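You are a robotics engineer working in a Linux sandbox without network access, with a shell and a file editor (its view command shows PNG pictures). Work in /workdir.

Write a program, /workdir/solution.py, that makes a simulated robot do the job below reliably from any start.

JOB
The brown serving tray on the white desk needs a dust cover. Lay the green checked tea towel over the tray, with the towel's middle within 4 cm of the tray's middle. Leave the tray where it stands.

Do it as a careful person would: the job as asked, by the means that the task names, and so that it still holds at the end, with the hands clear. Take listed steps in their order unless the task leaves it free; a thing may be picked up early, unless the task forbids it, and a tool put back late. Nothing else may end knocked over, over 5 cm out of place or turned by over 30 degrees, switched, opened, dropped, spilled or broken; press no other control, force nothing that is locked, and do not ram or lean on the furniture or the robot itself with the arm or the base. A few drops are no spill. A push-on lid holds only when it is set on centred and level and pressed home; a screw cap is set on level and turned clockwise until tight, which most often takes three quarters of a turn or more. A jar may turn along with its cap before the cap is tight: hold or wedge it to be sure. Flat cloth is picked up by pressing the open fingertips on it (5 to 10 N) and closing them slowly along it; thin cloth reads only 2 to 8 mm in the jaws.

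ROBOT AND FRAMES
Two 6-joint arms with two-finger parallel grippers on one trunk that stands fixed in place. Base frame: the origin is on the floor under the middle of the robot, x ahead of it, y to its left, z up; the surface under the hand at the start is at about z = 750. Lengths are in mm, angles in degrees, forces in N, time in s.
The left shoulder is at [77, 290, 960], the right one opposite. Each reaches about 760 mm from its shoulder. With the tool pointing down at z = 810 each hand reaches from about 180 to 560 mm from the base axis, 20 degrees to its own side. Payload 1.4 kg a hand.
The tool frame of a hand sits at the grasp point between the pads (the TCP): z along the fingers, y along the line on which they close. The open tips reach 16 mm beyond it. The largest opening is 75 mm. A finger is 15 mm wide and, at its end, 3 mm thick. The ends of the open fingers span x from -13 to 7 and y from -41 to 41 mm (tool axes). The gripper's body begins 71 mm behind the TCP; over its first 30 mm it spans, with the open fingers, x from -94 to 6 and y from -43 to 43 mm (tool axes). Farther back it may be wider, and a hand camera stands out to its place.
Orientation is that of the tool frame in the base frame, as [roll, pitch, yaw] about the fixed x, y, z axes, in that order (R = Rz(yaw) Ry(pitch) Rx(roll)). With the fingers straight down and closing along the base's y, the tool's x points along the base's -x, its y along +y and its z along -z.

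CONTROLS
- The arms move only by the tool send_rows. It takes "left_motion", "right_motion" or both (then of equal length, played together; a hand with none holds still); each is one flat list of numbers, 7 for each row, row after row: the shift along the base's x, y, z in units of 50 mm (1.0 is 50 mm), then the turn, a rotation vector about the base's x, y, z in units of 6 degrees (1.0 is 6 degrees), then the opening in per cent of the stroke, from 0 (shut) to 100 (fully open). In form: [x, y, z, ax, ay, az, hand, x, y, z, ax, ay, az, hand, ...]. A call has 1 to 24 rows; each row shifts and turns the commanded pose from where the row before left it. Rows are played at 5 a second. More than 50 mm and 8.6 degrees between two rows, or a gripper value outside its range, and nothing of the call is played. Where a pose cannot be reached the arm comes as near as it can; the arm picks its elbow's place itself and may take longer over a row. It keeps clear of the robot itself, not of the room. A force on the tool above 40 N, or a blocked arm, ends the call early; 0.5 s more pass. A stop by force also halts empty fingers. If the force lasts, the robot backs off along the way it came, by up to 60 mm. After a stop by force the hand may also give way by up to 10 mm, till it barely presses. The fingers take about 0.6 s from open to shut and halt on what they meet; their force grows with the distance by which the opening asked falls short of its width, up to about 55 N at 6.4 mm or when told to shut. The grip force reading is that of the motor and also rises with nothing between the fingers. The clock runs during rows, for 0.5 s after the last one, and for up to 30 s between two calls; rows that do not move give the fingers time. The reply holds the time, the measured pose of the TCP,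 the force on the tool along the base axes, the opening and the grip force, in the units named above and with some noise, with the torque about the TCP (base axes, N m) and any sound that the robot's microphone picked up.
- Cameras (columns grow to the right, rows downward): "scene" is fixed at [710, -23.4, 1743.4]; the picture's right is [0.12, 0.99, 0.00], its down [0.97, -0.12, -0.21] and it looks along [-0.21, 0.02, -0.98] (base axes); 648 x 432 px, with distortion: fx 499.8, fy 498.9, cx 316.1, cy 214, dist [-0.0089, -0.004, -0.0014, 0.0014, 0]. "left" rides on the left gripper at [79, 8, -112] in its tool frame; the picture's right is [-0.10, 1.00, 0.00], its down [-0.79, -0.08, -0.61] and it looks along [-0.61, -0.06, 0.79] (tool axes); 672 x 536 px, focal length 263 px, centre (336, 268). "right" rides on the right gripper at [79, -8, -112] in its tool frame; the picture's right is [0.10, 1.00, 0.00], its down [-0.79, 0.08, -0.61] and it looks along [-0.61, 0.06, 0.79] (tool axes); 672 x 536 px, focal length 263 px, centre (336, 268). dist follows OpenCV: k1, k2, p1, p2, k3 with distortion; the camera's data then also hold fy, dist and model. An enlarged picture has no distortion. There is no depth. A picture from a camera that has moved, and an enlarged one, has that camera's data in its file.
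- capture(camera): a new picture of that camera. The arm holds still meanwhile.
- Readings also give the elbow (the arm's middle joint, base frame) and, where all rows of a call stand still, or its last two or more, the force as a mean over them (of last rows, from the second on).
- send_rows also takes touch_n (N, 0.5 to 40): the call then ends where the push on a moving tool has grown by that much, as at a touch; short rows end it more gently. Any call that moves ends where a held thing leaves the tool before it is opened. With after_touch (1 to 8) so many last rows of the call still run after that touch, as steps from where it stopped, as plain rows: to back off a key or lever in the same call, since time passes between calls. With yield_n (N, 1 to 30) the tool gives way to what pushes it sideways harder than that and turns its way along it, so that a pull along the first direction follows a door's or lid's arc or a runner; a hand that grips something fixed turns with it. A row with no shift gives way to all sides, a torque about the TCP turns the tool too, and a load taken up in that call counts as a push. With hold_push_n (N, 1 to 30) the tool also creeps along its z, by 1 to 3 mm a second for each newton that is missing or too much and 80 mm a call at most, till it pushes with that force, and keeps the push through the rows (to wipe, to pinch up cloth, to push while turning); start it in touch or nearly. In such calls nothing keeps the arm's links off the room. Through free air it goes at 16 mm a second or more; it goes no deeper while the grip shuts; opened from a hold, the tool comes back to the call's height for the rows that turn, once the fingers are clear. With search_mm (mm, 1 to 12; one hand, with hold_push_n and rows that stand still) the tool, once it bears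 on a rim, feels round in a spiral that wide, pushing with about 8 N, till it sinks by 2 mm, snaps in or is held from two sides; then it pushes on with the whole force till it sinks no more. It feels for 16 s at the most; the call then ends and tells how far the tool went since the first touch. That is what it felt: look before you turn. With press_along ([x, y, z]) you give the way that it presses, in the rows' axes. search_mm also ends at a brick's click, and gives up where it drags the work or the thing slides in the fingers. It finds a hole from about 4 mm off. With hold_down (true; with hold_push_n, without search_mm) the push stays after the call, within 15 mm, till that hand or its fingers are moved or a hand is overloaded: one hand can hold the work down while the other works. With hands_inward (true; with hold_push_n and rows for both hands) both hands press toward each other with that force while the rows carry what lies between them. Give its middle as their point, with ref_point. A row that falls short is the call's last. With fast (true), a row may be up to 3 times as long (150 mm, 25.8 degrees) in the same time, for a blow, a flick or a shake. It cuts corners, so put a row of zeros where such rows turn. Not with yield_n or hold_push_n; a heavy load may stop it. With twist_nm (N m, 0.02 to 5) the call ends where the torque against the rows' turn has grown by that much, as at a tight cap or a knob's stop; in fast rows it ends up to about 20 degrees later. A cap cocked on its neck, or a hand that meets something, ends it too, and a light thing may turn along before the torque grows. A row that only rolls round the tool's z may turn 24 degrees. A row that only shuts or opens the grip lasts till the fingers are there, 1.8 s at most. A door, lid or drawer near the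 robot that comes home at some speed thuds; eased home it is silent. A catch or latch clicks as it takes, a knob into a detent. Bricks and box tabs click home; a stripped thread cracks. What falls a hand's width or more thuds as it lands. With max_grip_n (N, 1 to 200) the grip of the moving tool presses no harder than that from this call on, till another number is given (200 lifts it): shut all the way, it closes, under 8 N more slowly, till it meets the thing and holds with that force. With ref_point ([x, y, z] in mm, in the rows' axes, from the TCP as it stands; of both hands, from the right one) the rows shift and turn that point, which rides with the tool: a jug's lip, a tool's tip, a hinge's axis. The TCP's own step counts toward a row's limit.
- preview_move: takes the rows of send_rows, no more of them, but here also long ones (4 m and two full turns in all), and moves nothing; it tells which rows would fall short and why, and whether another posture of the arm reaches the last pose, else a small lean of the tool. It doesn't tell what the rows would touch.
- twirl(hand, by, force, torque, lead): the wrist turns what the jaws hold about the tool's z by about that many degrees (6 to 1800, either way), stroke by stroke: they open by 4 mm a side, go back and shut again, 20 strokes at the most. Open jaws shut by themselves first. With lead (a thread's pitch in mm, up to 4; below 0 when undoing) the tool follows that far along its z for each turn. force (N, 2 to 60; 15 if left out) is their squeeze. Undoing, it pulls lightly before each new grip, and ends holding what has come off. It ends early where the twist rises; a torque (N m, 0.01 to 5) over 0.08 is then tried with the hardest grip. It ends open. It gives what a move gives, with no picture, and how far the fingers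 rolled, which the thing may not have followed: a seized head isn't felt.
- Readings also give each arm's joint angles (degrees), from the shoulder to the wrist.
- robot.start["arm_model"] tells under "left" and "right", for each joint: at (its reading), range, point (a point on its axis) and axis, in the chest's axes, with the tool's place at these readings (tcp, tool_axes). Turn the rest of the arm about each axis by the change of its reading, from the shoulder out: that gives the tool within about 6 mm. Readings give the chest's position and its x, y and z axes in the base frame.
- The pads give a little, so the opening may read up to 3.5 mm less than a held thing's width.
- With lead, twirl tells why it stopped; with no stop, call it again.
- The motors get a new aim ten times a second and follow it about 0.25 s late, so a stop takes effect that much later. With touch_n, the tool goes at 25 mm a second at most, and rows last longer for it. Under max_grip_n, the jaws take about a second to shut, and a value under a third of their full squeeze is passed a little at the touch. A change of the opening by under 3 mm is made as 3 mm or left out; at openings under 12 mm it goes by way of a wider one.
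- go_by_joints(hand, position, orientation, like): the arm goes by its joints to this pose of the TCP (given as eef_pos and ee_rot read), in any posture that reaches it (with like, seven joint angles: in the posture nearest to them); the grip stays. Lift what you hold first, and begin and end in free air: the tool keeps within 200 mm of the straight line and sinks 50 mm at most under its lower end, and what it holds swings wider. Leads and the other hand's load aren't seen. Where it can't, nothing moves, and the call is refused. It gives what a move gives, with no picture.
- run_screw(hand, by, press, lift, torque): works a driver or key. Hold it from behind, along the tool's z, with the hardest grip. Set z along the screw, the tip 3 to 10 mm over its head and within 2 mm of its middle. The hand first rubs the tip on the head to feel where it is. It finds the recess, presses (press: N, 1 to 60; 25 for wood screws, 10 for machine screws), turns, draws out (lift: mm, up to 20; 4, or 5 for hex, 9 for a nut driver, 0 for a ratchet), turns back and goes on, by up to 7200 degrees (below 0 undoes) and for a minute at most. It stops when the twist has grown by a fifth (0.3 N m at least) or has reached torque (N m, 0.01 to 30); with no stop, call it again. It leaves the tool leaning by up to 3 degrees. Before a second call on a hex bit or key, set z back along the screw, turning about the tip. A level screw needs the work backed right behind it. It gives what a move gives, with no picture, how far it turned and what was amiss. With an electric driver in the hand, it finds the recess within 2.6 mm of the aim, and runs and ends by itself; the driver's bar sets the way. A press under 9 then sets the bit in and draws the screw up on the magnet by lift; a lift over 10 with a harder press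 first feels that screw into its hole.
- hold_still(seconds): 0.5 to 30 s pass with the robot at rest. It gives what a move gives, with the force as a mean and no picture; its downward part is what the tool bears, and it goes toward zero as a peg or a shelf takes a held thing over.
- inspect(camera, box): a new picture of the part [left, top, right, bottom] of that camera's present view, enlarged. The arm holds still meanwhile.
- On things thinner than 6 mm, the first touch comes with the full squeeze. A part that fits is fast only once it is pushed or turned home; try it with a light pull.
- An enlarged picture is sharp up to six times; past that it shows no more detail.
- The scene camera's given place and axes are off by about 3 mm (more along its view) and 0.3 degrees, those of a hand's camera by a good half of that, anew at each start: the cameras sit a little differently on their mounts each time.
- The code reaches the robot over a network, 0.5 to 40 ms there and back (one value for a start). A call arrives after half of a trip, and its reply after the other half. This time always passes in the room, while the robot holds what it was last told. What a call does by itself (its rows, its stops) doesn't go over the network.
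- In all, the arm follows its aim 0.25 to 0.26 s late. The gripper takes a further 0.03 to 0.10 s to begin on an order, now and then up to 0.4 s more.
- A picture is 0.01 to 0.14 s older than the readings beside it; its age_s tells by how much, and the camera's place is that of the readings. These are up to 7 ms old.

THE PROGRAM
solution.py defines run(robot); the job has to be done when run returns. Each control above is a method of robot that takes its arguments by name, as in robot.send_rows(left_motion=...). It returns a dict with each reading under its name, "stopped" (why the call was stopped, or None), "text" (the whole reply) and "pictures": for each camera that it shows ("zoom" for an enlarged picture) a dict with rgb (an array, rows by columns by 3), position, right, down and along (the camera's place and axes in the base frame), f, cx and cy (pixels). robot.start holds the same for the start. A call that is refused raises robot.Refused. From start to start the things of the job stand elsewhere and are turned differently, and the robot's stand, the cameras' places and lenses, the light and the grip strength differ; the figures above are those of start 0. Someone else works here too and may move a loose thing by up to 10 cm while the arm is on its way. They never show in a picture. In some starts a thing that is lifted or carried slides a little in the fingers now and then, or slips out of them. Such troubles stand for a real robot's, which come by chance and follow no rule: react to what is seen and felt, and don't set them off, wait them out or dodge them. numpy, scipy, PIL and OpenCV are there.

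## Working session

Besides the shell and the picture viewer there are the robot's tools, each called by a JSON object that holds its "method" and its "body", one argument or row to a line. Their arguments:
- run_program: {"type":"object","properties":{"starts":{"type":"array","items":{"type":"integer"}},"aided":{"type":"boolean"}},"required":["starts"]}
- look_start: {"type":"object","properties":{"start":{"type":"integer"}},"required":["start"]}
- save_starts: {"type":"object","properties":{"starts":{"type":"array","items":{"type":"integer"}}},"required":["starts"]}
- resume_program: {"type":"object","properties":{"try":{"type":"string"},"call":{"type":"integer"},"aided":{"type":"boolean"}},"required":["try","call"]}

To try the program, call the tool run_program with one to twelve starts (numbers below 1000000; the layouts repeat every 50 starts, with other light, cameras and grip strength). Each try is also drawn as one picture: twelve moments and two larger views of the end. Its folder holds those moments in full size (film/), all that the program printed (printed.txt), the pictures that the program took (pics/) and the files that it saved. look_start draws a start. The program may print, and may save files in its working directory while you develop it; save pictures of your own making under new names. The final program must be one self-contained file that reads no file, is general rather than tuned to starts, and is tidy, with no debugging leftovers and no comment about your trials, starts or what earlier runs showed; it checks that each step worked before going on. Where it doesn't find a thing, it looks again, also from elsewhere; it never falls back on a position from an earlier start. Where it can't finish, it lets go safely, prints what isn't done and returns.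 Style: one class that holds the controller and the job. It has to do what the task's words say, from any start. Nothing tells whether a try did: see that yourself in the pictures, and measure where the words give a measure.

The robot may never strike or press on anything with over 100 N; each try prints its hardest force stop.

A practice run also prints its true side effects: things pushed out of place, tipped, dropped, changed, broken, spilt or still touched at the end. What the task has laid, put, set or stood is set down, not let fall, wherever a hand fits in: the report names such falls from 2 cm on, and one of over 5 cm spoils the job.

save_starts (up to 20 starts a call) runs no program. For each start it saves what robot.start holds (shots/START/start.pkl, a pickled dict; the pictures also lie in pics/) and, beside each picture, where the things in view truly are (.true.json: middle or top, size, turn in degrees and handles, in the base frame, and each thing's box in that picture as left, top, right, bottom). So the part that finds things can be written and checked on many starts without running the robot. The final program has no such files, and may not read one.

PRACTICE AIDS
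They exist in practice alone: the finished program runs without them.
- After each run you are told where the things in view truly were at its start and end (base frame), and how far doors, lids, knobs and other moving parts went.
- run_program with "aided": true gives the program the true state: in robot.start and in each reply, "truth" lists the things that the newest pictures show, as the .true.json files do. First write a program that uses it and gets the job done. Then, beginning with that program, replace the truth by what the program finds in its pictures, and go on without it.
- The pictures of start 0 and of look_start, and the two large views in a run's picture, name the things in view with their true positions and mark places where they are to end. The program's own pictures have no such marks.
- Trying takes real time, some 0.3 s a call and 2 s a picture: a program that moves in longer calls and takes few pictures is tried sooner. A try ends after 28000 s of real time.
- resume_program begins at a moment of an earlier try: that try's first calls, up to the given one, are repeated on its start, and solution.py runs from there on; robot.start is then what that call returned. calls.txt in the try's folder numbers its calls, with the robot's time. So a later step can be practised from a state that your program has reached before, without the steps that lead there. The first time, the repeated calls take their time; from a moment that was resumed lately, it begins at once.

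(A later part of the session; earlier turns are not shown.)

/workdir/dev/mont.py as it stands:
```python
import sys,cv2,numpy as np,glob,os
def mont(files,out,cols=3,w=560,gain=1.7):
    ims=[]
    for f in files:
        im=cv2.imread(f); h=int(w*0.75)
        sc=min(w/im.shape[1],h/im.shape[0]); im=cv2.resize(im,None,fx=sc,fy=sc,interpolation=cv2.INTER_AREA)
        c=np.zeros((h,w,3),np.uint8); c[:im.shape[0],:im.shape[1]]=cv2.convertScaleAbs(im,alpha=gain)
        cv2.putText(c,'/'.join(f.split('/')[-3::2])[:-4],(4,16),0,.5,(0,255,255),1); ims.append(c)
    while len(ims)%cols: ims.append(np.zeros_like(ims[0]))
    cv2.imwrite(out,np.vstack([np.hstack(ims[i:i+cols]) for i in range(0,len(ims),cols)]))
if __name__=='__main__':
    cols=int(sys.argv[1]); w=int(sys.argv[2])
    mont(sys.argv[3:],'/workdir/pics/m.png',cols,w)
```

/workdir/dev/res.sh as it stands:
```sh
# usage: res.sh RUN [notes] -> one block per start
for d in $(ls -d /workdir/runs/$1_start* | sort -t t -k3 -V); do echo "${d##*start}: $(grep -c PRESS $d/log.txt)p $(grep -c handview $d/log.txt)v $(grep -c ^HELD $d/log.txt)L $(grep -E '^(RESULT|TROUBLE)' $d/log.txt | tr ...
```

{"method": "run_program", "body": {
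  "starts": [24,32,7,23,48,6,19,10,3,39,4,21],
  "aided": true
}}

```text
start 24: the program ran to its end; ended at 126 s after 59 calls; force stops 0; side effects: none; picture: runs/022_start24/film.png
truly, at the start (base frame, mm): tea towel middle [550.0, 221.0, 751.0], its own corners [[337.0, 357.0, 752.0], [350.0, 62.0, 751.0], [766.0, 85.0, 754.0], [748.0, 382.0, 752.0]], 99% lying open; tray top [617.0, -470.0, 754.0], turned -92.0 degrees; serving tray middle [617.0, -470.0, 761.0], turned -92.0 degrees
truly, at the end (base frame, mm): tea towel middle [648.0, -465.0, 761.0], its own corners [[550.0, -679.0, 753.0], [812.0, -586.0, 756.0], [779.0, -261.0, 755.0], [487.0, -280.0, 751.0]], 84% lying open; tray top [617.0, -470.0, 754.0], turned -92.0 degrees; sponge middle [450.0, -636.0, 766.0]
The towel's middle is 35 mm from the tray's and 100% of the tray is covered.

start 32: the program ran to its end; ended at 114 s after 65 calls; force stops 0; side effects: none; picture: runs/022_start32/film.png
truly, at the start (base frame, mm): tea towel middle [600.0, 171.0, 751.0], its own corners [[387.0, 307.0, 752.0], [400.0, 12.0, 751.0], [816.0, 35.0, 754.0], [798.0, 331.0, 752.0]], 99% lying open; tray top [527.0, -449.0, 754.0], turned -169.0 degrees; serving tray middle [527.0, -449.0, 761.0], turned -169.0 degrees
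truly, at the end (base frame, mm): tea towel middle [557.0, -448.0, 760.0], its own corners [[445.0, -549.0, 753.0], [668.0, -617.0, 798.0], [696.0, -251.0, 751.0], [400.0, -265.0, 752.0]], 81% lying open; tray top [527.0, -449.0, 754.0], turned -169.0 degrees; serving tray middle [527.0, -449.0, 761.0], turned -169.0 degrees
The towel's middle is 38 mm from the tray's and 91% of the tray is covered.

start 7: the program ran to its end; ended at 149 s after 81 calls; force stops 0; side effects: none; picture: runs/022_start7/film.png
truly, at the start (base frame, mm): tea towel middle [600.0, 171.0, 751.0], its own corners [[387.0, 307.0, 752.0], [400.0, 12.0, 751.0], [816.0, 35.0, 754.0], [798.0, 331.0, 752.0]], 99% lying open; tray top [766.0, -185.0, 754.0], turned -81.0 degrees
truly, at the end (base frame, mm): tea towel middle [730.0, -185.0, 762.0], its own corners [[606.0, -382.0, 752.0], [784.0, -370.0, 751.0], [898.0, -28.0, 751.0], [611.0, 34.0, 751.0]], 82% lying open; tray top [766.0, -185.0, 754.0], turned -81.0 degrees; sponge middle [577.0, -550.0, 766.0]
The towel's middle is 36 mm from the tray's and 93% of the tray is covered.

start 23: the program ran to its end; ended at 139 s after 70 calls; force stops 0; side effects: none; picture: runs/022_start23/film.png
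truly, at the start (base frame, mm): tea towel middle [550.0, 271.0, 751.0], its own corners [[337.0, 407.0, 752.0], [350.0, 112.0, 751.0], [766.0, 135.0, 754.0], [748.0, 432.0, 752.0]], 99% lying open; tray top [714.0, -136.0, 754.0], turned 61.0 degrees; serving tray middle [714.0, -136.0, 761.0], turned 61.0 degrees
truly, at the end (base frame, mm): tea towel middle [713.0, -125.0, 762.0], its own corners [[589.0, -326.0, 751.0], [857.0, -288.0, 745.0], [857.0, 54.0, 755.0], [575.0, 81.0, 752.0]], 84% lying open; tray top [714.0, -136.0, 754.0], turned 61.0 degrees; sponge middle [518.0, -450.0, 766.0]
The towel's middle is 17 mm from the tray's and 100% of the tray is covered.

start 48: the program ran to its end; ended at 127 s after 71 calls; force stops 0; side effects: none; picture: runs/022_start48/film.png
truly, at the start (base frame, mm): tea towel middle [600.0, 171.0, 751.0], its own corners [[387.0, 307.0, 752.0], [400.0, 12.0, 751.0], [816.0, 35.0, 754.0], [798.0, 331.0, 752.0]], 99% lying open; tray top [707.0, -243.0, 754.0], turned 108.0 degrees
truly, at the end (base frame, mm): tea towel middle [720.0, -250.0, 763.0], its own corners [[615.0, -461.0, 752.0], [822.0, -434.0, 751.0], [863.0, -66.0, 754.0], [569.0, -53.0, 751.0]], 82% lying open; tray top [707.0, -243.0, 754.0], turned 108.0 degrees; sponge middle [537.0, -550.0, 766.0]
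The towel's middle is 14 mm from the tray's and 100% of the tray is covered.

start 6: the program ran to its end; ended at 134 s after 76 calls; force stops 0; side effects: none; picture: runs/022_start6/film.png
truly, at the start (base frame, mm): tea towel middle [550.0, 171.0, 751.0], its own corners [[337.0, 307.0, 752.0], [350.0, 12.0, 751.0], [766.0, 35.0, 754.0], [748.0, 332.0, 752.0]], 99% lying open; tray top [663.0, -342.0, 754.0], turned -48.0 degrees; serving tray middle [663.0, -342.0, 761.0], turned -48.0 degrees
truly, at the end (base frame, mm): tea towel middle [671.0, -344.0, 763.0], its own corners [[626.0, -567.0, 753.0], [798.0, -521.0, 754.0], [766.0, -128.0, 754.0], [483.0, -186.0, 752.0]], 82% lying open; tray top [663.0, -342.0, 754.0], turned -48.0 degrees; sponge middle [450.0, -632.0, 766.0]
The towel's middle is 12 mm from the tray's and 100% of the tray is covered.

start 19: the program ran to its end; ended at 143 s after 80 calls; force stops 0; side effects: none; picture: runs/022_start19/film.png
truly, at the start (base frame, mm): tea towel middle [550.0, 171.0, 751.0], its own corners [[337.0, 307.0, 752.0], [350.0, 12.0, 751.0], [766.0, 35.0, 754.0], [748.0, 332.0, 752.0]], 99% lying open; tray top [693.0, -185.0, 754.0], turned -17.0 degrees
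truly, at the end (base frame, mm): tea towel middle [722.0, -185.0, 763.0], its own corners [[636.0, -292.0, 755.0], [796.0, -374.0, 751.0], [857.0, 1.0, 755.0], [564.0, 1.0, 752.0]], 74% lying open; tray top [693.0, -185.0, 754.0], turned -17.0 degrees; sponge middle [526.0, -550.0, 766.0]
The towel's middle is 24 mm from the tray's and 89% of the tray is covered.

start 10: the program ran to its end; ended at 150 s after 100 calls; force stops 0; side effects: towel is still touched; picture: runs/022_start10/film.png
truly, at the start (base frame, mm): tea towel middle [500.0, 171.0, 751.0], its own corners [[287.0, 307.0, 752.0], [300.0, 12.0, 751.0], [716.0, 35.0, 754.0], [698.0, 332.0, 752.0]], 99% lying open; tray top [497.0, -380.0, 754.0], turned -167.0 degrees; serving tray middle [497.0, -380.0, 761.0], turned -167.0 degrees; sponge middle [400.0, -587.0, 766.0]
truly, at the end (base frame, mm): tea towel middle [453.0, 87.0, 759.0], its own corners [[205.0, 123.0, 751.0], [327.0, -74.0, 840.0], [696.0, 25.0, 754.0], [583.0, 301.0, 752.0]], 90% lying open; tray top [497.0, -380.0, 754.0], turned -167.0 degrees; serving tray middle [497.0, -380.0, 761.0], turned -167.0 degrees

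start 3: the program ran to its end; ended at 145 s after 95 calls; force stops 0; side effects: none; picture: runs/022_start3/film.png
truly, at the start (base frame, mm): tea towel middle [550.0, 171.0, 751.0], its own corners [[337.0, 307.0, 752.0], [350.0, 12.0, 751.0], [766.0, 35.0, 754.0], [748.0, 332.0, 752.0]], 99% lying open; tray top [653.0, -265.0, 754.0], turned 21.0 degrees; serving tray middle [653.0, -265.0, 761.0], turned 21.0 degrees
truly, at the end (base frame, mm): tea towel middle [682.0, -256.0, 762.0], its own corners [[627.0, -489.0, 753.0], [857.0, -387.0, 766.0], [744.0, -71.0, 752.0], [485.0, -122.0, 751.0]], 75% lying open; tray top [653.0, -265.0, 754.0], turned 21.0 degrees
The towel's middle is 24 mm from the tray's and 81% of the tray is covered.

start 39: the program ran to its end; ended at 112 s after 45 calls; force stops 0; side effects: none; picture: runs/022_start39/film.png
truly, at the start (base frame, mm): tea towel middle [500.0, 271.0, 751.0], its own corners [[287.0, 407.0, 752.0], [300.0, 112.0, 751.0], [716.0, 135.0, 754.0], [698.0, 432.0, 752.0]], 99% lying open; tray top [498.0, -202.0, 754.0], turned -3.0 degrees; serving tray middle [498.0, -202.0, 761.0], turned -3.0 degrees
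truly, at the end (base frame, mm): tea towel middle [472.0, -230.0, 762.0], its own corners [[269.0, -164.0, 751.0], [306.0, -375.0, 751.0], [662.0, -348.0, 754.0], [623.0, -62.0, 751.0]], 83% lying open; tray top [498.0, -202.0, 754.0], turned -3.0 degrees; sponge middle [540.0, -450.0, 766.0]; serving tray middle [498.0, -202.0, 761.0], turned -3.0 degrees
The towel's middle is 41 mm from the tray's and 100% of the tray is covered.

start 4: the program ran to its end; ended at 134 s after 93 calls; force stops 0; side effects: towel is still touched; picture: runs/022_start4/film.png
truly, at the start (base frame, mm): tea towel middle [500.0, 221.0, 751.0], its own corners [[287.0, 357.0, 752.0], [300.0, 62.0, 751.0], [716.0, 85.0, 754.0], [698.0, 382.0, 752.0]], 99% lying open; tray top [404.0, -186.0, 754.0], turned -106.0 degrees; serving tray middle [404.0, -186.0, 761.0], turned -106.0 degrees; sponge middle [400.0, -432.0, 766.0]
truly, at the end (base frame, mm): tea towel middle [459.0, 119.0, 759.0], its own corners [[217.0, 170.0, 752.0], [328.0, -39.0, 836.0], [694.0, 39.0, 755.0], [605.0, 323.0, 752.0]], 90% lying open; tray top [404.0, -186.0, 754.0], turned -106.0 degrees; serving tray middle [404.0, -186.0, 761.0], turned -106.0 degrees; sponge middle [400.0, -432.0, 766.0]

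start 21: the program ran to its end; ended at 130 s after 73 calls; force stops 0; side effects: none; picture: runs/022_start21/film.png
truly, at the start (base frame, mm): tea towel middle [500.0, 221.0, 751.0], its own corners [[287.0, 357.0, 752.0], [300.0, 62.0, 751.0], [716.0, 85.0, 754.0], [698.0, 382.0, 752.0]], 99% lying open; tray top [556.0, -239.0, 754.0], turned -58.0 degrees; serving tray middle [556.0, -239.0, 761.0], turned -58.0 degrees
truly, at the end (base frame, mm): tea towel middle [561.0, -237.0, 765.0], its own corners [[492.0, -408.0, 751.0], [694.0, -412.0, 776.0], [681.0, -68.0, 751.0], [447.0, -39.0, 752.0]], 75% lying open; tray top [556.0, -239.0, 754.0], turned -58.0 degrees; sponge middle [524.0, -500.0, 766.0]; serving tray middle [556.0, -239.0, 761.0], turned -58.0 degrees
The towel's middle is 6 mm from the tray's and 100% of the tray is covered.
```

```bash
cd /workdir && H=1 bash dev/res.sh 022 2; python3 dev/fin.py 022 4; cat runs/022_start10/log.txt | cut -c1-170 | tail -70
```

```text
3: 4p 11v 1L seen [23.  5.] cov 0.81 spr 0.75 true [29.  9.] |30| open 0.75 al/ac 30,-21 L1 n20 run335 sl0 tow0;
HELD seen [14.  9.] cov 0.86 spr 0.74 true [26.  8.] |27| open 0.72 al/ac 27,-21 L1 n20 run335 sl0 tow0
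  NOTE left: row 4 (row 4: the arm is stretched; short by 4.0 mm and 1.0 degrees) [23.4, 83.3, 0.0, 17.7, 41.6, 87.4, 2.2] [41.6, 
4: 2p 12v 0L TROUBLE a corner of the towel could not be pinched up;
6: 4p 7v 1L seen [ 6. 11.] cov 1.00 spr 0.81 true [ 8. -2.] |8| open 0.82 al/ac 47,-54 L1 n15 run335 sl0 tow50;
HELD seen [-30.  34.] cov 0.93 spr 0.78 true [-28.  30.] |41| open 0.76 al/ac 21,-14 L1 n15 run335 sl0 tow50
7: 3p 8v 1L seen [-33.  13.] cov 0.93 spr 0.82 true [-36.   0.] |36| open 0.82 al/ac 84,-103 L1 n-5 run335 sl0 tow120;
HELD seen [-99. 116.] cov 0.47 spr 0.83 true [-98. 107.] |145| open 0.82 al/ac 13,-2 L1 n-5 run335 sl0 tow120
10: 3p 13v 0L TROUBLE a corner of the towel could not be pinched up;
19: 4p 8v 1L seen [24. -1.] cov 0.89 spr 0.81 true [29.  0.] |29| open 0.74 al/ac 59,-43 L1 n5 run335 sl0 tow50;
HELD seen [-15.  36.] cov 0.86 spr 0.70 true [-4. 27.] |27| open 0.62 al/ac 28,-13 L1 n5 run335 sl0 tow50
21: 4p 8v 1L seen [4. 5.] cov 1.00 spr 0.76 true [5. 2.] |5| open 0.75 al/ac 5,-8 L1 n5 run335 sl0 tow0;
HELD seen [  4. -10.] cov 0.99 spr 0.82 true [5. 3.] |6| open 0.73 al/ac 5,-7 L1 n5 run335 sl0 tow0
23: 4p 6v 1L seen [ 2. 17.] cov 1.00 spr 0.83 true [-1. 11.] |11| open 0.84 al/ac 58,-69 L1 n-5 run335 sl0 tow100;
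HELD seen [-40.  77.] cov 0.73 spr 0.77 true [-38.  79.] |88| open 0.76 al/ac 15,-5 L1 n-5 run335 sl0 tow100
24: 3p 4v 1L seen [30. 18.] cov 1.00 spr 0.83 true [31.  5.] |31| open 0.84 al/ac 101,-100 L1 n10 run241 sl0 tow120;
HELD seen [-78.  83.] cov 0.59 spr 0.73 true [-56.  91.] |107| open 0.69 al/ac 31,-1 L1 n10 run241 sl0 tow120
32: 3p 6v 1L seen [34. 19.] cov 0.91 spr 0.81 true [30.  1.] |30| open 0.81 al/ac 65,-52 L1 n5 run315 sl0 tow61;
HELD seen [-36.  61.] cov 0.78 spr 0.77 true [-26.  55.] |61| open 0.74 al/ac 14,7 L1 n5 run315 sl0 tow61
39: 2p 4v 1L seen [-31. -26.] cov 1.00 spr 0.83 true [-26. -28.] |38| open 0.83 al/ac 32,-20 S-1 n15 run355 sl0 tow0;
HELD seen [-28. -23.] cov 0.97 spr 0.80 true [-22. -27.] |35| open 0.75 al/ac 28,-20 S-1 n15 run355 sl0 tow0
48: 3p 7v 1L seen [13.  4.] cov 1.00 spr 0.81 true [13. -7.] |15| open 0.82 al/ac 78,-87 L1 n0 run335 sl0 tow100;
HELD seen [-52.  83.] cov 0.77 spr 0.86 true [-53.  77.] |93| open 0.83 al/ac 12,-3 L1 n0 run335 sl0 tow100
 rise t=54.5 l [590.  52. 794.] err=[-17.   8. -33.] F=[10. -4. -2.] w=52.3 gf=0.1 tilt=28 J7=-5
 touch t=55.2 l [600.  47. 802.] err=[ 7. -1. 22.] F=[ 8. -3.  1.] w=52.3 gf=0.1 tilt=30 J7=-5
 touch t=56.9 l [595.  47. 771.] err=[ 8. -5. 13.] F=[ 3. -1.  5.] w=52.3 gf=0.1 tilt=30 J7=-4
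   towel [421, 99, 760] [[195, 110, 747], [325, -75, 837], [644, 26, 754], [554, 311, 752]] open 0.83
  handview left [642.5  22.5] 518 guess [637.5  27.5] 518 miss [ 8.4 -7.9] z 756
 rise t=58.4 l [578.  52. 787.] err=[-17.   6. -39.] F=[-2.  1. -2.] w=52.3 gf=0.1 tilt=25 J7=-4
 touch t=59.3 l [601.  41. 785.] err=[ 1. -1.  5.] F=[ 1. -1.  1.] w=52.3 gf=0.1 tilt=32 J7=-4
 touch t=60.6 l [603.  40. 773.] err=[ 8. -4. 16.] F=[ 8. -3.  1.] w=52.3 gf=0.0 tilt=34 J7=-4
   towel [422, 98, 760] [[195, 110, 747], [325, -75, 837], [645, 25, 754], [555, 310, 752]] open 0.83
  handview left [640.  20.] 514 guess [642.5  22.5] 518 miss [-1.4 -0.8] z 759
PRESS t=64.5 l [612.  32. 770.]  F=[ 4. -2.  7.] w=14.3 gf=0.0 tilt=41 J7=-4
SHUT t=76.8 l [612.  32. 770.]  F=[-2.  1.  6.] w=0.0 gf=40.3 tilt=41 J7=-4
   towel [434, 95, 759] [[195, 111, 748], [325, -75, 838], [670, 38, 754], [557, 314, 752]] open 0.88
  handview left [662.5  45. ] 526 guess [640.  20.] 514 miss [ 7.4 25.5] z 756
 rise t=78.2 l [581.  48. 773.] err=[-31.  16. -52.] F=[-4.  1. -0.] w=0.0 gf=40.3 tilt=32 J7=-4
 let_go t=81.3 l [565.  58. 844.] err=[ 4. -3.  2.] F=[ 6. -3. -0.] w=34.1 gf=0.2 tilt=33 J7=-4
 let_go t=83.0 l [467. 170. 979.] err=[-2.  0. -1.] F=[-4.  0. -4.] w=34.1 gf=0.0 tilt=19 J7=-0
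 park t=85.4 l [ 234.  434. 1006.] err=[4. 4. 6.] F=[-1.  1. -1.] w=34.1 gf=0.0 tilt=11 J7=0
   towel [434, 95, 759] [[195, 111, 748], [326, -74, 838], [669, 38, 754], [557, 313, 752]] open 0.88
corner [672.5  32.5] 514 guess [638.  28.] 510 off 6
 touch t=89.1 l [635.  51. 832.] err=[0. 0. 7.] F=[-14.   6.  -0.] w=53.0 gf=0.0 tilt=38 J7=-2
 touch t=90.4 l [628.  50. 782.] err=[-2. -5.  3.] F=[-3.  1.  2.] w=53.0 gf=0.0 tilt=36 J7=-1
 touch t=91.7 l [637.  51. 772.] err=[13. -6. 14.] F=[ 8. -4.  5.] w=52.8 gf=0.2 tilt=40 J7=-1
   towel [441, 93, 759] [[198, 114, 748], [326, -74, 838], [682, 36, 754], [564, 311, 752]] open 0.89
  handview left [675.   37.5] 522 guess [672.5  32.5] 514 miss [-4.1  2.2] z 758
 rise t=93.1 l [617.  61. 787.] err=[-20.  10. -40.] F=[-0.  0. -2.] w=53.0 gf=0.0 tilt=34 J7=-1
 touch t=93.9 l [631.  55. 807.] err=[ 9. -3. 28.] F=[-7.  2.  1.] w=53.0 gf=0.0 tilt=37 J7=-1
 touch t=95.8 l [626.  58. 772.] err=[ 9. -3. 14.] F=[-0.  0.  4.] w=53.0 gf=0.1 tilt=36 J7=-1
   towel [443, 91, 759] [[199, 116, 748], [326, -74, 838], [685, 34, 754], [568, 309, 752]] open 0.9
  handview left [682.5  37.5] 526 guess [675.   37.5] 522 miss [15.  -7.3] z 757
 rise t=97.4 l [609.  63. 786.] err=[-17.   6. -40.] F=[-7.  2. -2.] w=53.0 gf=0.0 tilt=32 J7=-1
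 let_go t=100.9 l [596.  72. 862.] err=[ 5. -3.  3.] F=[10. -5. -0.] w=34.1 gf=0.0 tilt=33 J7=-1
 let_go t=102.6 l [493. 181. 981.] err=[-0.  0.  1.] F=[-7.  2. -4.] w=34.1 gf=0.1 tilt=19 J7=-0
 park t=105.1 l [ 232.  436. 1006.] err=[2. 6. 6.] F=[ 2. -0. -0.] w=34.1 gf=0.0 tilt=11 J7=0
   towel [443, 91, 759] [[199, 116, 748], [326, -74, 839], [683, 34, 754], [568, 309, 752]] open 0.9
corner [687.5  32.5] 518 guess [672.  32.] 514 off 4
 touch t=108.7 l [646.  48. 832.] err=[ 2. -2.  6.] F=[-12.   5.   0.] w=53.0 gf=0.1 tilt=40 J7=1
 touch t=110.2 l [636.  50. 779.] err=[-3. -3. -0.] F=[-15.   6.   1.] w=53.0 gf=0.1 tilt=36 J7=2
 touch t=111.3 l [644.  50. 772.] err=[10. -6. 15.] F=[ 0. -1.  5.] w=52.8 gf=0.0 tilt=39 J7=2
   towel [447, 90, 759] [[201, 118, 749], [326, -74, 839], [689, 32, 754], [572, 307, 752]] open 0.9
  handview left [685.  35.] 526 guess [687.5  32.5] 518 miss [-1.7 -2.2] z 758
 rise t=112.7 l [628.  58. 788.] err=[-16.   8. -39.] F=[-1.  0. -2.] w=53.0 gf=0.0 tilt=34 J7=2
 let_go t=116.0 l [610.  66. 866.] err=[ 4. -3.  5.] F=[10. -4. -0.] w=34.1 gf=0.1 tilt=36 J7=2
 let_go t=117.7 l [496. 183. 981.] err=[1. 0. 1.] F=[-4.  1. -3.] w=34.1 gf=0.1 tilt=20 J7=0
 park t=120.2 l [ 231.  434. 1006.] err=[1. 4. 6.] F=[4. 1. 1.] w=34.1 gf=0.1 tilt=11 J7=-0
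   towel [446, 90, 759] [[200, 118, 749], [326, -74, 839], [688, 32, 754], [572, 306, 752]] open 0.9
corner [692.5  30. ] 518 guess [688.  32.] 518 off 4
 touch t=123.8 l [648.  49. 833.] err=[2. 0. 8.] F=[-13.   6.   0.] w=53.0 gf=0.0 tilt=41 J7=1
 touch t=125.2 l [638.  47. 776.] err=[-3. -5. -3.] F=[ 0. -0.  1.] w=53.0 gf=0.1 tilt=36 J7=2
 touch t=126.3 l [646.  48. 772.] err=[11. -6. 15.] F=[ 8. -4.  3.] w=52.8 gf=0.1 tilt=39 J7=2
   towel [451, 88, 759] [[203, 120, 750], [326, -74, 839], [696, 31, 754], [576, 305, 752]] open 0.9
  handview left [692.5  35. ] 526 guess [692.5  30. ] 518 miss [ 3.8 -0.5] z 759
 rise t=127.7 l [630.  57. 791.] err=[-16.   8. -37.] F=[-1. -0. -3.] w=53.0 gf=0.1 tilt=34 J7=2
 let_go t=130.9 l [613.  68. 866.] err=[ 4. -2.  2.] F=[ 5. -2. -0.] w=34.1 gf=0.0 tilt=35 J7=2
 let_go t=132.7 l [494. 182. 983.] err=[-0. -1.  3.] F=[11. -3.  3.] w=34.1 gf=0.1 tilt=20 J7=0
 park t=135.2 l [ 233.  433. 1005.] err=[3. 3. 5.] F=[4. 1. 2.] w=34.1 gf=0.1 tilt=11 J7=0
   towel [450, 88, 759] [[203, 120, 750], [327, -74, 839], [693, 30, 754], [577, 305, 752]] open 0.9
corner [697.5  27.5] 518 guess [692.  30.] 518 off 5
 touch t=138.8 l [649.  50. 833.] err=[2. 2. 8.] F=[-14.   5.   0.] w=53.0 gf=0.0 tilt=42 J7=1
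 touch t=140.2 l [638.  47. 779.] err=[-3. -4.  0.] F=[-16.   6.   2.] w=53.0 gf=0.0 tilt=36 J7=2
 touch t=141.4 l [648.  47. 772.] err=[12. -6. 15.] F=[ 7. -4.  4.] w=52.8 gf=0.0 tilt=40 J7=2
   towel [455, 87, 760] [[206, 124, 751], [327, -74, 839], [702, 28, 754], [583, 302, 752]] open 0.9
  handview left [700.  35.] 538 guess [697.5  27.5] 518 miss [ 7.9 -7.2] z 758
 rise t=142.8 l [631.  55. 790.] err=[-17.   8. -37.] F=[-2.  1. -1.] w=53.0 gf=0.1 tilt=34 J7=2
 let_go t=146.1 l [613.  66. 864.] err=[ 3. -3.  3.] F=[ 6. -2. -1.] w=34.1 gf=0.0 tilt=35 J7=2
 let_go t=147.8 l [494. 184. 983.] err=[-1.  1.  3.] F=[-5.  1. -3.] w=34.1 gf=0.0 tilt=20 J7=0
 park t=150.3 l [ 232.  432. 1003.] err=[2. 2. 3.] F=[ 0. -3. -2.] w=34.1 gf=0.1 tilt=10 J7=0
   towel [453, 87, 759] [[205, 123, 751], [327, -74, 840], [696, 25, 754], [583, 301, 752]] open 0.9
corner [700.   22.5] 518 guess [698.  28.] 518 off 4
TROUBLE a corner of the towel could not be pinched up
```

View /workdir/pics/m.png

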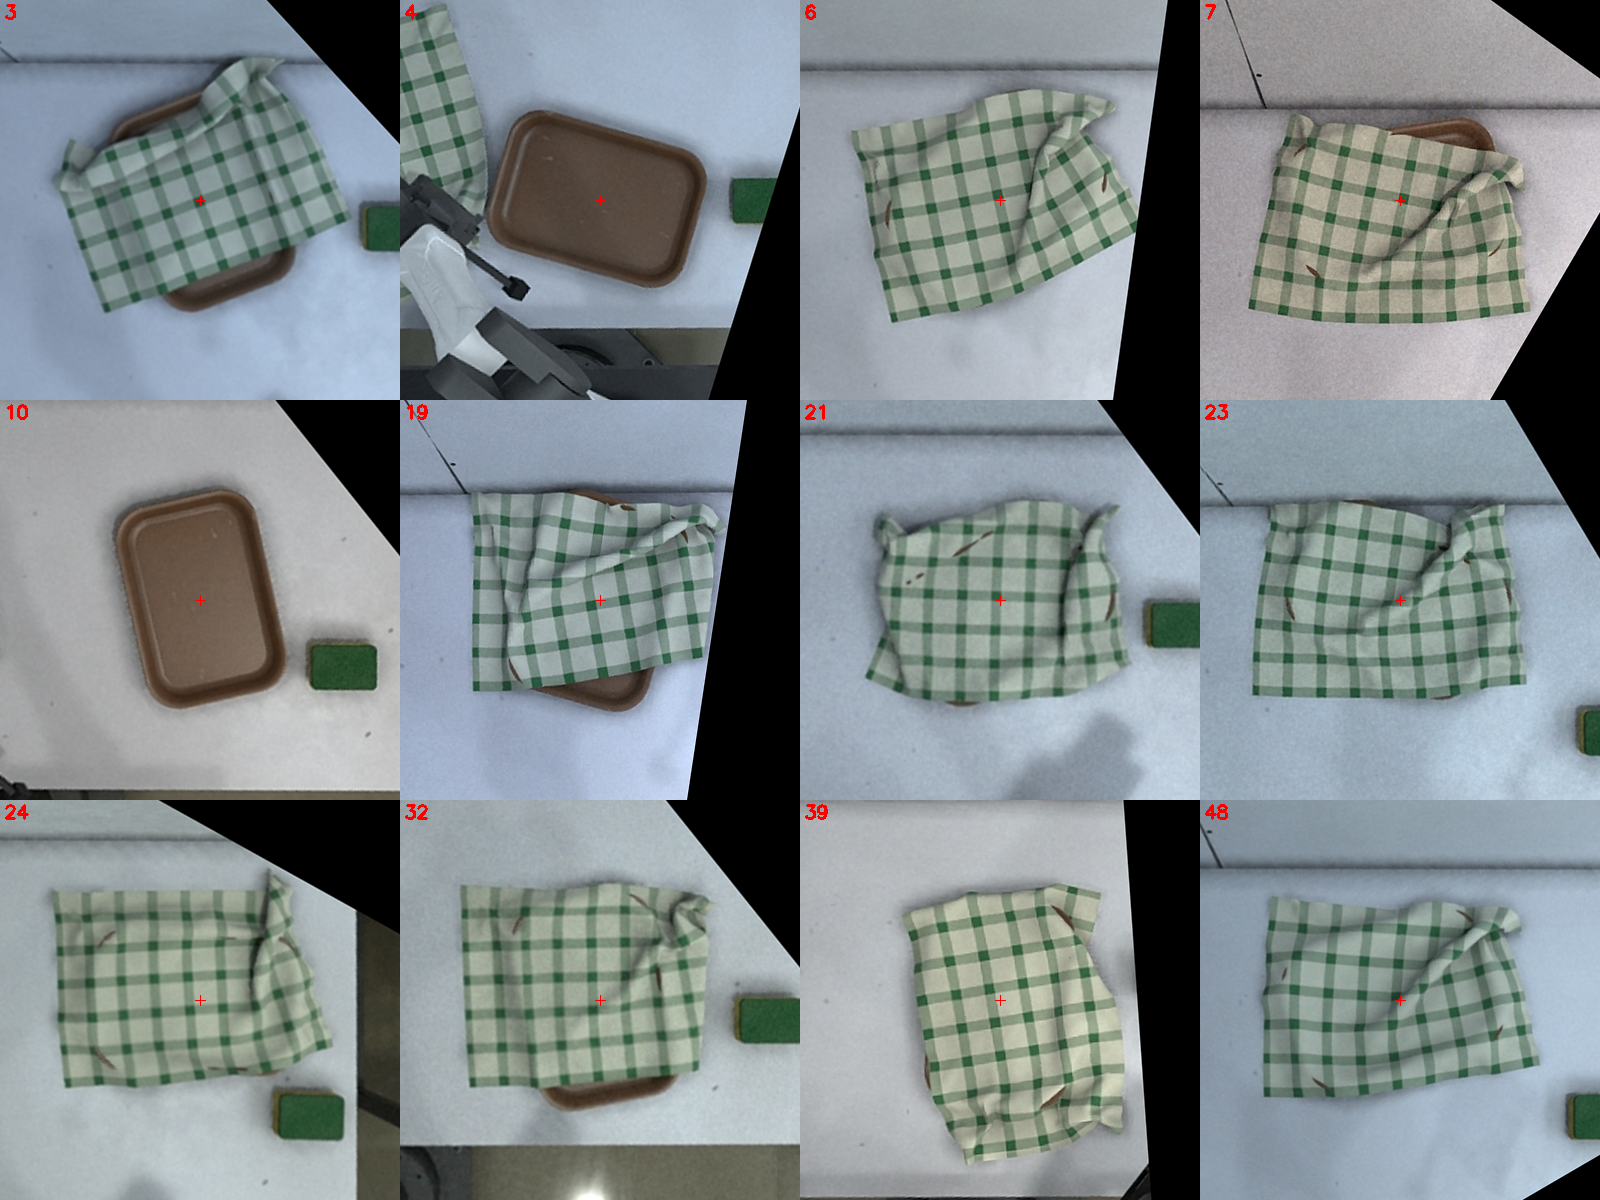

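```bash
cd /workdir && cat runs/022_start10/log.txt | cut -c1-150 | head -62; echo; grep -v -E "let_go|park|towel" runs/022_start4/log.txt | cut -c1-150 | head -60
```

```text
 park t=2.8 l [228. 429. 999.] err=[-2. -1. -1.] F=[-2. -2. -3.] w=74.9 gf=0.0 tilt=10 J7=0
 park t=2.8 r [ 230. -427.  996.] err=[-0.  3. -4.] F=[-1.  3. -5.] w=74.9 gf=0.0 tilt=9 J7=1
   towel [500, 171, 751] [[287, 307, 752], [300, 12, 751], [716, 35, 754], [698, 332, 752]] open 0.99
   towel [500, 171, 751] [[287, 307, 752], [300, 12, 751], [716, 35, 754], [698, 332, 752]] open 0.99
plan -0.084 -1 296.0 n -5 [ 469. -350.] [ 335. -338.] run 135 slack 0.0 tow 0 off [-2. 30.] clutter (array([ 370., -630.]), array([ 430., -550.]))
plan 0.855 -1 418.0 n 25 [ 693. -269.] [ 407. -402.] run 315 slack 0.0 tow 0 off [ 1. 22.] clutter (array([ 370., -630.]), array([ 430., -550.]))
plan 0.855 1 418.0 n 10 [ 359. -407.] [ 596. -365.] run 241 slack 0.0 tow 0 off [0. 0.] clutter (array([ 370., -630.]), array([ 430., -550.]))
 touch t=7.2 l [318. 272. 828.] err=[2. 2. 3.] F=[1. 0. 0.] w=53.0 gf=0.1 tilt=16 J7=-27
 touch t=8.5 l [317. 270. 781.] err=[ 2. -1.  0.] F=[-0.  0.  3.] w=53.0 gf=0.1 tilt=16 J7=-28
 touch t=9.6 l [314. 271. 768.] err=[ 3. -1.  9.] F=[-3.  2. 18.] w=53.0 gf=0.0 tilt=16 J7=-28
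   towel [500, 171, 751] [[287, 309, 752], [300, 12, 751], [716, 35, 754], [698, 332, 752]] open 0.99
  handview left [282.5 307.5] -42 guess [292.5 300. ] -42 miss [-9.1  7.1] z 752
 rise t=11.2 l [306. 272. 808.] err=[ -7.   1. -14.] F=[ 4. -1. -3.] w=53.0 gf=0.0 tilt=15 J7=-28
 touch t=12.1 l [310. 275. 786.] err=[ 4. -3.  6.] F=[-1. -0.  4.] w=53.0 gf=0.1 tilt=15 J7=-27
 touch t=13.5 l [305. 277. 767.] err=[ 3. -1.  9.] F=[-5.  1. 19.] w=53.0 gf=0.1 tilt=15 J7=-26
   towel [500, 172, 751] [[285, 308, 752], [300, 12, 751], [716, 35, 754], [698, 332, 752]] open 1.0
  handview left [282.5 307.5] -42 guess [282.5 307.5] -42 miss [-0.6  0.5] z 752
PRESS t=16.7 l [308. 277. 768.]  F=[-2. -0. 11.] w=14.3 gf=0.8 tilt=15 J7=-26
SHUT t=17.6 l [309. 278. 768.]  F=[-3. -1. 10.] w=2.1 gf=51.9 tilt=15 J7=-26
 rise t=18.9 l [298. 278. 809.] err=[-11.   1. -13.] F=[ 0. -0. -3.] w=2.1 gf=52.2 tilt=13 J7=-26
   towel [483, 181, 757] [[272, 302, 804], [284, 42, 751], [700, 48, 754], [668, 345, 752]] open 0.91
corner [287.5  40. ] 400 guess [305.  10.] 408 off 4
 touch t=22.4 r [316.  59. 831.] err=[ 0. -5.  6.] F=[-4. -6.  0.] w=53.0 gf=0.1 tilt=21 J7=16
 touch t=23.7 r [316.  65. 783.] err=[1. 2. 3.] F=[-2. -2.  1.] w=53.0 gf=0.0 tilt=20 J7=16
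 touch t=25.0 r [318.  70. 772.] err=[ 7. 12. 14.] F=[1. 1. 7.] w=53.0 gf=0.1 tilt=22 J7=16
   towel [483, 182, 757] [[272, 302, 805], [286, 50, 751], [700, 48, 754], [668, 345, 752]] open 0.9
  handview right [282.5  52.5] 400 guess [287.5  40. ] 400 miss [-8.6  4.7] z 757
 rise t=26.9 r [309.  56. 801.] err=[-10. -14. -26.] F=[ 1.  0. -1.] w=52.0 gf=0.0 tilt=19 J7=16
 touch t=27.9 r [310.  72. 794.] err=[ 4.  5. 13.] F=[ 0. -1.  1.] w=52.0 gf=0.0 tilt=22 J7=16
 touch t=29.4 r [308.  72. 772.] err=[ 5.  9. 14.] F=[-0. -1.  7.] w=52.0 gf=0.0 tilt=22 J7=16
   towel [483, 182, 757] [[272, 302, 805], [284, 48, 751], [700, 48, 754], [668, 345, 752]] open 0.91
  handview right [280.   52.5] 400 guess [282.5  52.5] 400 miss [-0.7  2.8] z 757
PRESS t=34.2 r [312.  78. 772.]  F=[ 0.  0. 11.] w=13.8 gf=0.7 tilt=24 J7=16
SHUT t=35.3 r [312.  79. 772.]  F=[-0. -1. 10.] w=2.3 gf=52.3 tilt=24 J7=16
 rise t=36.7 r [301.  67. 796.] err=[-11. -12. -32.] F=[ 3.  5. -3.] w=2.3 gf=52.3 tilt=21 J7=16
 draw_near t=38.6 l [231. 269. 797.] err=[ 7. -2.  5.] F=[-0. -0.  2.] w=2.1 gf=51.8 tilt=3 J7=-1
 draw_near t=38.6 r [228.  66. 797.] err=[2. 3. 5.] F=[ 4.  7. -3.] w=2.3 gf=51.7 tilt=21 J7=1
 let_go t=41.4 l [229. 274. 868.] err=[-3.  0. -3.] F=[ 0.  1. -2.] w=33.3 gf=0.1 tilt=5 J7=-0
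 let_go t=42.8 l [309. 299. 979.] err=[-1.  1. -1.] F=[ 1. -1. -1.] w=33.3 gf=0.0 tilt=20 J7=-0
 park t=44.5 l [ 233.  428. 1002.] err=[ 3. -2.  2.] F=[-3. -5. -5.] w=33.3 gf=0.1 tilt=11 J7=1
 make_room t=46.8 r [340. -56. 837.] err=[-4. -4. -3.] F=[-2. -0. -3.] w=2.3 gf=52.5 tilt=19 J7=-1
   towel [416, 105, 761] [[195, 111, 747], [324, -75, 836], [634, 32, 754], [550, 318, 752]] open 0.8
corner [637.5  27.5] 510 guess [645.  26.] 498 off 5
 touch t=50.4 l [606.  49. 833.] err=[1. 3. 8.] F=[-15.   6.  -0.] w=52.3 gf=0.0 tilt=33 J7=-4
 touch t=51.8 l [602.  49. 781.] err=[1. 0. 1.] F=[-13.   6.   2.] w=52.3 gf=0.1 tilt=30 J7=-5
 touch t=53.1 l [607.  44. 772.] err=[11. -7. 14.] F=[ 8. -2.  4.] w=52.3 gf=0.1 tilt=33 J7=-5
   towel [419, 101, 760] [[195, 110, 747], [324, -75, 836], [640, 28, 754], [552, 313, 752]] open 0.82
  handview left [637.5  27.5] 518 guess [637.5  27.5] 510 miss [-8.6  0.6] z 757
 rise t=54.5 l [590.  52. 794.] err=[-17.   8. -33.] F=[10. -4. -2.] w=52.3 gf=0.1 tilt=28 J7=-5
 touch t=55.2 l [600.  47. 802.] err=[ 7. -1. 22.] F=[ 8. -3.  1.] w=52.3 gf=0.1 tilt=30 J7=-5
 touch t=56.9 l [595.  47. 771.] err=[ 8. -5. 13.] F=[ 3. -1.  5.] w=52.3 gf=0.1 tilt=30 J7=-4
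   towel [421, 99, 760] [[195, 110, 747], [325, -75, 837], [644, 26, 754], [554, 311, 752]] open 0.83
  handview left [642.5  22.5] 518 guess [637.5  27.5] 518 miss [ 8.4 -7.9] z 756
 rise t=58.4 l [578.  52. 787.] err=[-17.   6. -39.] F=[-2.  1. -2.] w=52.3 gf=0.1 tilt=25 J7=-4
 touch t=59.3 l [601.  41. 785.] err=[ 1. -1.  5.] F=[ 1. -1.  1.] w=52.3 gf=0.1 tilt=32 J7=-4
 touch t=60.6 l [603.  40. 773.] err=[ 8. -4. 16.] F=[ 8. -3.  1.] w=52.3 gf=0.0 tilt=34 J7=-4
   towel [422, 98, 760] [[195, 110, 747], [325, -75, 837], [645, 25, 754], [555, 310, 752]] open 0.83
  handview left [640.  20.] 514 guess [642.5  22.5] 518 miss [-1.4 -0.8] z 759
PRESS t=64.5 l [612.  32. 770.]  F=[ 4. -2.  7.] w=14.3 gf=0.0 tilt=41 J7=-4
SHUT t=76.8 l [612.  32. 770.]  F=[-2.  1.  6.] w=0.0 gf=40.3 tilt=41 J7=-4
   towel [434, 95, 759] [[195, 111, 748], [325, -75, 838], [670, 38, 754], [557, 314, 752]] open 0.88
  handview left [662.5  45. ] 526 guess [640.  20.] 514 miss [ 7.4 25.5] z 756

plan 0.917 -1 296.0 n 15 [ 689. -106.] [ 249. -224.] run 455 slack 0.0 tow 0 off [0. 0.] clutter (array([ 370., -480.]), array([ 430., -390.]))
plan 0.958 -1 418.0 n -10 [ 640. -204.] [ 310. -145.] run 335 slack 0.0 tow 0 off [ 3. 20.] clutter (array([ 370., -480.]), array([ 430., -390.]))
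plan 0.943 1 418.0 n -10 [ 266. -158.] [ 503. -200.] run 241 slack 0.0 tow 0 off [0. 0.] clutter (array([ 370., -480.]), array([ 430., -390.]))
 touch t=6.7 l [309. 326. 829.] err=[5. 2. 4.] F=[-2. -0.  1.] w=52.9 gf=0.0 tilt=15 J7=-27
 touch t=8.1 l [303. 323. 781.] err=[-0. -1.  0.] F=[0. 1. 1.] w=52.9 gf=0.0 tilt=14 J7=-27
 touch t=9.2 l [302. 324. 770.] err=[ 2.  1. 12.] F=[-4. -1. 19.] w=52.5 gf=0.1 tilt=14 J7=-27
  handview left [292.5 365. ] -50 guess [290.  357.5] -46 miss [-0.7  6.3] z 755
 rise t=11.2 l [294. 323. 808.] err=[ -8.  -1. -17.] F=[-0.  0. -3.] w=52.9 gf=0.1 tilt=13 J7=-27
 touch t=12.3 l [308. 331. 785.] err=[5. 1. 4.] F=[-1. -2.  2.] w=52.9 gf=0.0 tilt=15 J7=-27
 touch t=13.7 l [303. 330. 770.] err=[ 5.  1. 12.] F=[-2. -2. 18.] w=52.5 gf=0.1 tilt=15 J7=-27
  handview left [290. 365.] -46 guess [292.5 365. ] -50 miss [-1.   0.5] z 755
PRESS t=17.2 l [309. 334. 771.]  F=[-3. -1. 12.] w=15.2 gf=0.7 tilt=15 J7=-27
SHUT t=18.3 l [310. 334. 770.]  F=[-2.  0. 11.] w=1.9 gf=55.4 tilt=16 J7=-27
 rise t=19.7 l [295. 330. 813.] err=[-15.  -4. -13.] F=[ 1. -1. -2.] w=1.9 gf=54.9 tilt=13 J7=-27
corner [290.   72.5] 408 guess [300.  65.] 408 off 3
 touch t=23.3 r [317. 100. 831.] err=[ 2. -1.  6.] F=[-5. -8. -0.] w=52.9 gf=0.0 tilt=21 J7=10
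 touch t=24.7 r [316. 101. 783.] err=[2. 2. 2.] F=[1. 2. 2.] w=52.9 gf=0.0 tilt=20 J7=10
 touch t=26.0 r [316. 105. 773.] err=[ 5. 11. 14.] F=[2. 2. 8.] w=52.9 gf=0.1 tilt=22 J7=10
  handview right [287.5  82.5] 408 guess [290.   72.5] 408 miss [-4.5  3.4] z 757
PRESS t=30.0 r [319. 113. 772.]  F=[1. 2. 9.] w=12.9 gf=1.0 tilt=25 J7=10
SHUT t=31.1 r [320. 114. 772.]  F=[-1. -2. 10.] w=2.2 gf=54.7 tilt=26 J7=10
 rise t=32.6 r [308.  99. 792.] err=[-13. -15. -35.] F=[-2. -2. -1.] w=2.2 gf=54.7 tilt=21 J7=10
 draw_near t=34.7 l [227. 319. 796.] err=[ 6. -2.  4.] F=[-0. -0.  0.] w=1.9 gf=54.8 tilt=6 J7=-0
 draw_near t=34.7 r [232.  93. 793.] err=[-1. -2.  1.] F=[ 1.  3. -2.] w=2.2 gf=55.0 tilt=20 J7=1
 make_room t=43.2 r [346. -17. 834.] err=[-4. -5. -6.] F=[-2. -1. -2.] w=2.2 gf=55.1 tilt=16 J7=-1
corner [635.  85.] 514 guess [640.  83.] 498 off 4
 touch t=46.6 l [606. 103. 835.] err=[ 5.  1. 10.] F=[-12.   5.   0.] w=52.9 gf=0.1 tilt=28 J7=-5
 touch t=48.1 l [597. 103. 778.] err=[-2. -0. -2.] F=[-14.   5.   2.] w=52.9 gf=0.1 tilt=23 J7=-5
 touch t=49.4 l [602. 101. 776.] err=[ 9. -3. 18.] F=[ 9. -2.  5.] w=52.9 gf=0.1 tilt=26 J7=-5
  handview left [647.5  67.5] 510 guess [635.  85.] 514 miss [  9.4 -13.7] z 761
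 rise t=50.9 l [589. 106. 797.] err=[-14.   5. -34.] F=[ 4. -0. -2.] w=52.9 gf=0.0 tilt=22 J7=-6
 touch t=52.0 l [610.  89. 790.] err=[ 3. -0. 10.] F=[10. -3. -0.] w=52.9 gf=0.0 tilt=29 J7=-6
 touch t=53.5 l [614.  88. 778.] err=[12. -4. 19.] F=[ 4. -1.  4.] w=52.9 gf=0.0 tilt=31 J7=-5
  handview left None
corner [650.  80.] 518 guess [635.  85.] 514 off 5
 touch t=65.2 l [607.  95. 823.] err=[-4. -1. -2.] F=[-4.  2. -1.] w=52.2 gf=0.0 tilt=30 J7=-1
 touch t=66.3 l [609.  95. 786.] err=[ 1. -2.  6.] F=[-12.   4.   1.] w=52.2 gf=0.1 tilt=28 J7=-2
 touch t=67.6 l [616.  94. 777.] err=[14. -5. 19.] F=[ 4. -2.  6.] w=52.2 gf=0.1 tilt=31 J7=-2
  handview left [660.  65.] 514 guess [650.  80.] 518 miss [  5.9 -10.8] z 763
 rise t=69.1 l [598. 100. 794.] err=[-18.   6. -39.] F=[ 0.  1. -3.] w=52.2 gf=0.1 tilt=26 J7=-2
 touch t=70.2 l [617.  88. 800.] err=[ 7.  0. 20.] F=[ 6. -3.  0.] w=52.2 gf=0.1 tilt=30 J7=-2
 touch t=72.0 l [617.  87. 778.] err=[13. -4. 19.] F=[11. -2.  5.] w=52.2 gf=0.0 tilt=31 J7=-2
  handview left [670.  55.] 510 guess [660.  65.] 514 miss [ 16.1 -11.2] z 763
 rise t=73.4 l [599.  94. 795.] err=[-18.   7. -37.] F=[ 7. -3. -2.] w=52.2 gf=0.0 tilt=26 J7=-2
 touch t=74.5 l [626.  77. 800.] err=[ 5. -3. 21.] F=[-7.  3.  2.] w=52.2 gf=0.2 tilt=34 J7=-1
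 touch t=76.3 l [630.  75. 778.] err=[15. -7. 21.] F=[ 6. -2.  5.] w=52.2 gf=0.1 tilt=36 J7=-2
  handview left None
corner [667.5  72.5] 518 guess [650.  80.] 518 off 7
 touch t=87.9 l [627.  89. 834.] err=[ 2. -1.  8.] F=[-12.   4.  -0.] w=52.5 gf=0.0 tilt=33 J7=-1
 touch t=89.2 l [620.  91. 780.] err=[-1. -0.  0.] F=[-12.   4.   0.] w=52.5 gf=0.0 tilt=29 J7=-1
 touch t=90.4 l [628.  88. 778.] err=[14. -6. 20.] F=[ 8. -4.  6.] w=52.5 gf=0.1 tilt=33 J7=-2
  handview left [680.   42.5] 506 guess [667.5  72.5] 518 miss [ 15.3 -22.3] z 763
 rise t=91.8 l [607.  96. 789.] err=[-21.   8. -44.] F=[-3.  1. -2.] w=52.5 gf=0.1 tilt=28 J7=-2
 touch t=93.0 l [633.  74. 798.] err=[ 5. -1. 18.] F=[-4.  2.  1.] w=52.5 gf=0.1 tilt=36 J7=-1
 touch t=94.7 l [638.  70. 779.] err=[15. -7. 21.] F=[-3.  3.  6.] w=52.5 gf=0.0 tilt=38 J7=-2
  handview left [700.  45.] 522 guess [680.   42.5] 506 miss [ 20.4 -10.3] z 765
 rise t=96.2 l [616.  77. 794.] err=[-21.   8. -40.] F=[-5.  2. -2.] w=52.5 gf=0.0 tilt=33 J7=-2
corner [682.5  57.5] 514 guess [668.  72.] 518 off 4
 touch t=107.2 l [636.  80. 827.] err=[-1.  1.  2.] F=[ 0.  0. -0.] w=52.5 gf=0.0 tilt=36 J7=-4
 touch t=108.5 l [636.  80. 789.] err=[ 4. -2.  9.] F=[ 8. -3.  1.] w=52.5 gf=0.1 tilt=35 J7=-4
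```

```bash
cd /workdir && ls runs/022_start3/pics | tail -5; grep -v -E "let_go|park|towel" runs/022_start3/log.txt | tail -26 | cut -c1-150; python3 dev/mont.py 2 780 $(ls runs/022_start3/pics/*scene.png | tail -3) $(ls runs/022_start19/pics/*scene.png | tail -2 | head -1)
```

```text
100_scene.png
109_scene.json
109_scene.png
115_scene.json
115_scene.png
 touch t=92.8 l [640.  41. 777.] err=[-4. -3. -2.] F=[ 2. -2. -0.] w=52.2 gf=0.2 tilt=36 J7=-1
 touch t=94.2 l [650.  40. 773.] err=[12. -6. 16.] F=[-3.  1.  4.] w=52.2 gf=0.1 tilt=40 J7=-1
  handview left [695.   27.5] 522 guess [690.  20.] 514 miss [3.2 2.8] z 759
 rise t=95.6 l [636.  48. 801.] err=[-14.   7. -27.] F=[-10.   4.   0.] w=52.2 gf=0.0 tilt=36 J7=-1
corner [700.  20.] 518 guess [690.  20.] 514 off 2
 touch t=106.9 l [656.  39. 832.] err=[3. 0. 7.] F=[-13.   6.   0.] w=52.2 gf=0.1 tilt=45 J7=2
  NOTE left hand out of reach, approached as far as the arm can: row 4 (row 4: the arm is stretched; short by 4.0 mm and 1.0 degrees) [23.4, 83.3, 0.0
 touch t=108.2 l [648.  35. 786.] err=[ 0. -7.  7.] F=[-4.  1.  2.] w=52.2 gf=0.1 tilt=38 J7=2
 touch t=109.7 l [653.  39. 773.] err=[10. -5. 16.] F=[ 4. -2.  2.] w=52.2 gf=0.1 tilt=39 J7=3
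  handview left [705.   27.5] 526 guess [700.  20.] 518 miss [10.   0.9] z 759
PRESS t=113.7 l [664.  40. 770.]  F=[-4.  1.  8.] w=13.5 gf=0.0 tilt=45 J7=3
SHUT t=114.6 l [664.  41. 770.]  F=[ 1. -1.  7.] w=1.5 gf=50.3 tilt=45 J7=3
 rise t=115.9 l [638.  50. 774.] err=[-27.   9. -52.] F=[ 0. -0.  1.] w=1.5 gf=50.0 tilt=37 J7=3
 hang t=120.2 l [ 429.  154. 1047.] err=[-11.   4.  -7.] F=[ 5. -1.  2.] w=1.5 gf=50.4 tilt=39 J7=63
 hang t=120.2 r [ 437. -153. 1053.] err=[-3. -1. -1.] F=[-4. -1. -3.] w=1.5 gf=50.0 tilt=39 J7=-73
plan 0.879 1 418.0 n 20 [ 425. -329.] [ 740. -215.] run 335 slack 0.0 tow 0 off [-7. 19.] clutter (array([ 580., -600.]), array([ 640., -510.]))
 carry t=124.4 l [ 372. -185. 1059.] err=[-1.  2.  5.] F=[-5.  8. -6.] w=1.5 gf=49.4 tilt=41 J7=77
 carry t=124.4 r [ 477. -468. 1057.] err=[1. 3. 3.] F=[-8.  2. -4.] w=1.5 gf=50.0 tilt=41 J7=-75
 carry t=125.1 l [ 373. -188. 1054.] err=[ 0. -1.  0.] F=[-2.  4. -2.] w=1.5 gf=49.7 tilt=40 J7=77
 carry t=125.1 r [ 477. -471. 1054.] err=[0. 0. 0.] F=[-4.  1. -2.] w=1.5 gf=49.4 tilt=40 J7=-75
 lay t=135.2 l [690. -77. 819.] err=[ 2. -4.  9.] F=[-8.  3.  3.] w=1.5 gf=50.0 tilt=64 J7=77
 lay t=135.2 r [ 795. -358.  817.] err=[ 4. -2.  7.] F=[-3.  1.  3.] w=1.5 gf=49.7 tilt=66 J7=-77
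 lay t=136.0 l [684. -70. 793.] err=[ -4.   2. -17.] F=[ 8. -4. -2.] w=1.5 gf=49.6 tilt=63 J7=78
 lay t=136.0 r [ 791. -356.  808.] err=[-0.  0. -2.] F=[5. 0. 1.] w=1.5 gf=49.5 tilt=66 J7=-78
HELD seen [14.  9.] cov 0.86 spr 0.74 true [26.  8.] |27| open 0.72 al/ac 27,-21 L1 n20 run335 sl0 tow0
RESULT seen [23.  5.] cov 0.81 spr 0.75 true [29.  9.] |30| open 0.75 al/ac 30,-21 L1 n20 run335 sl0 tow0
```

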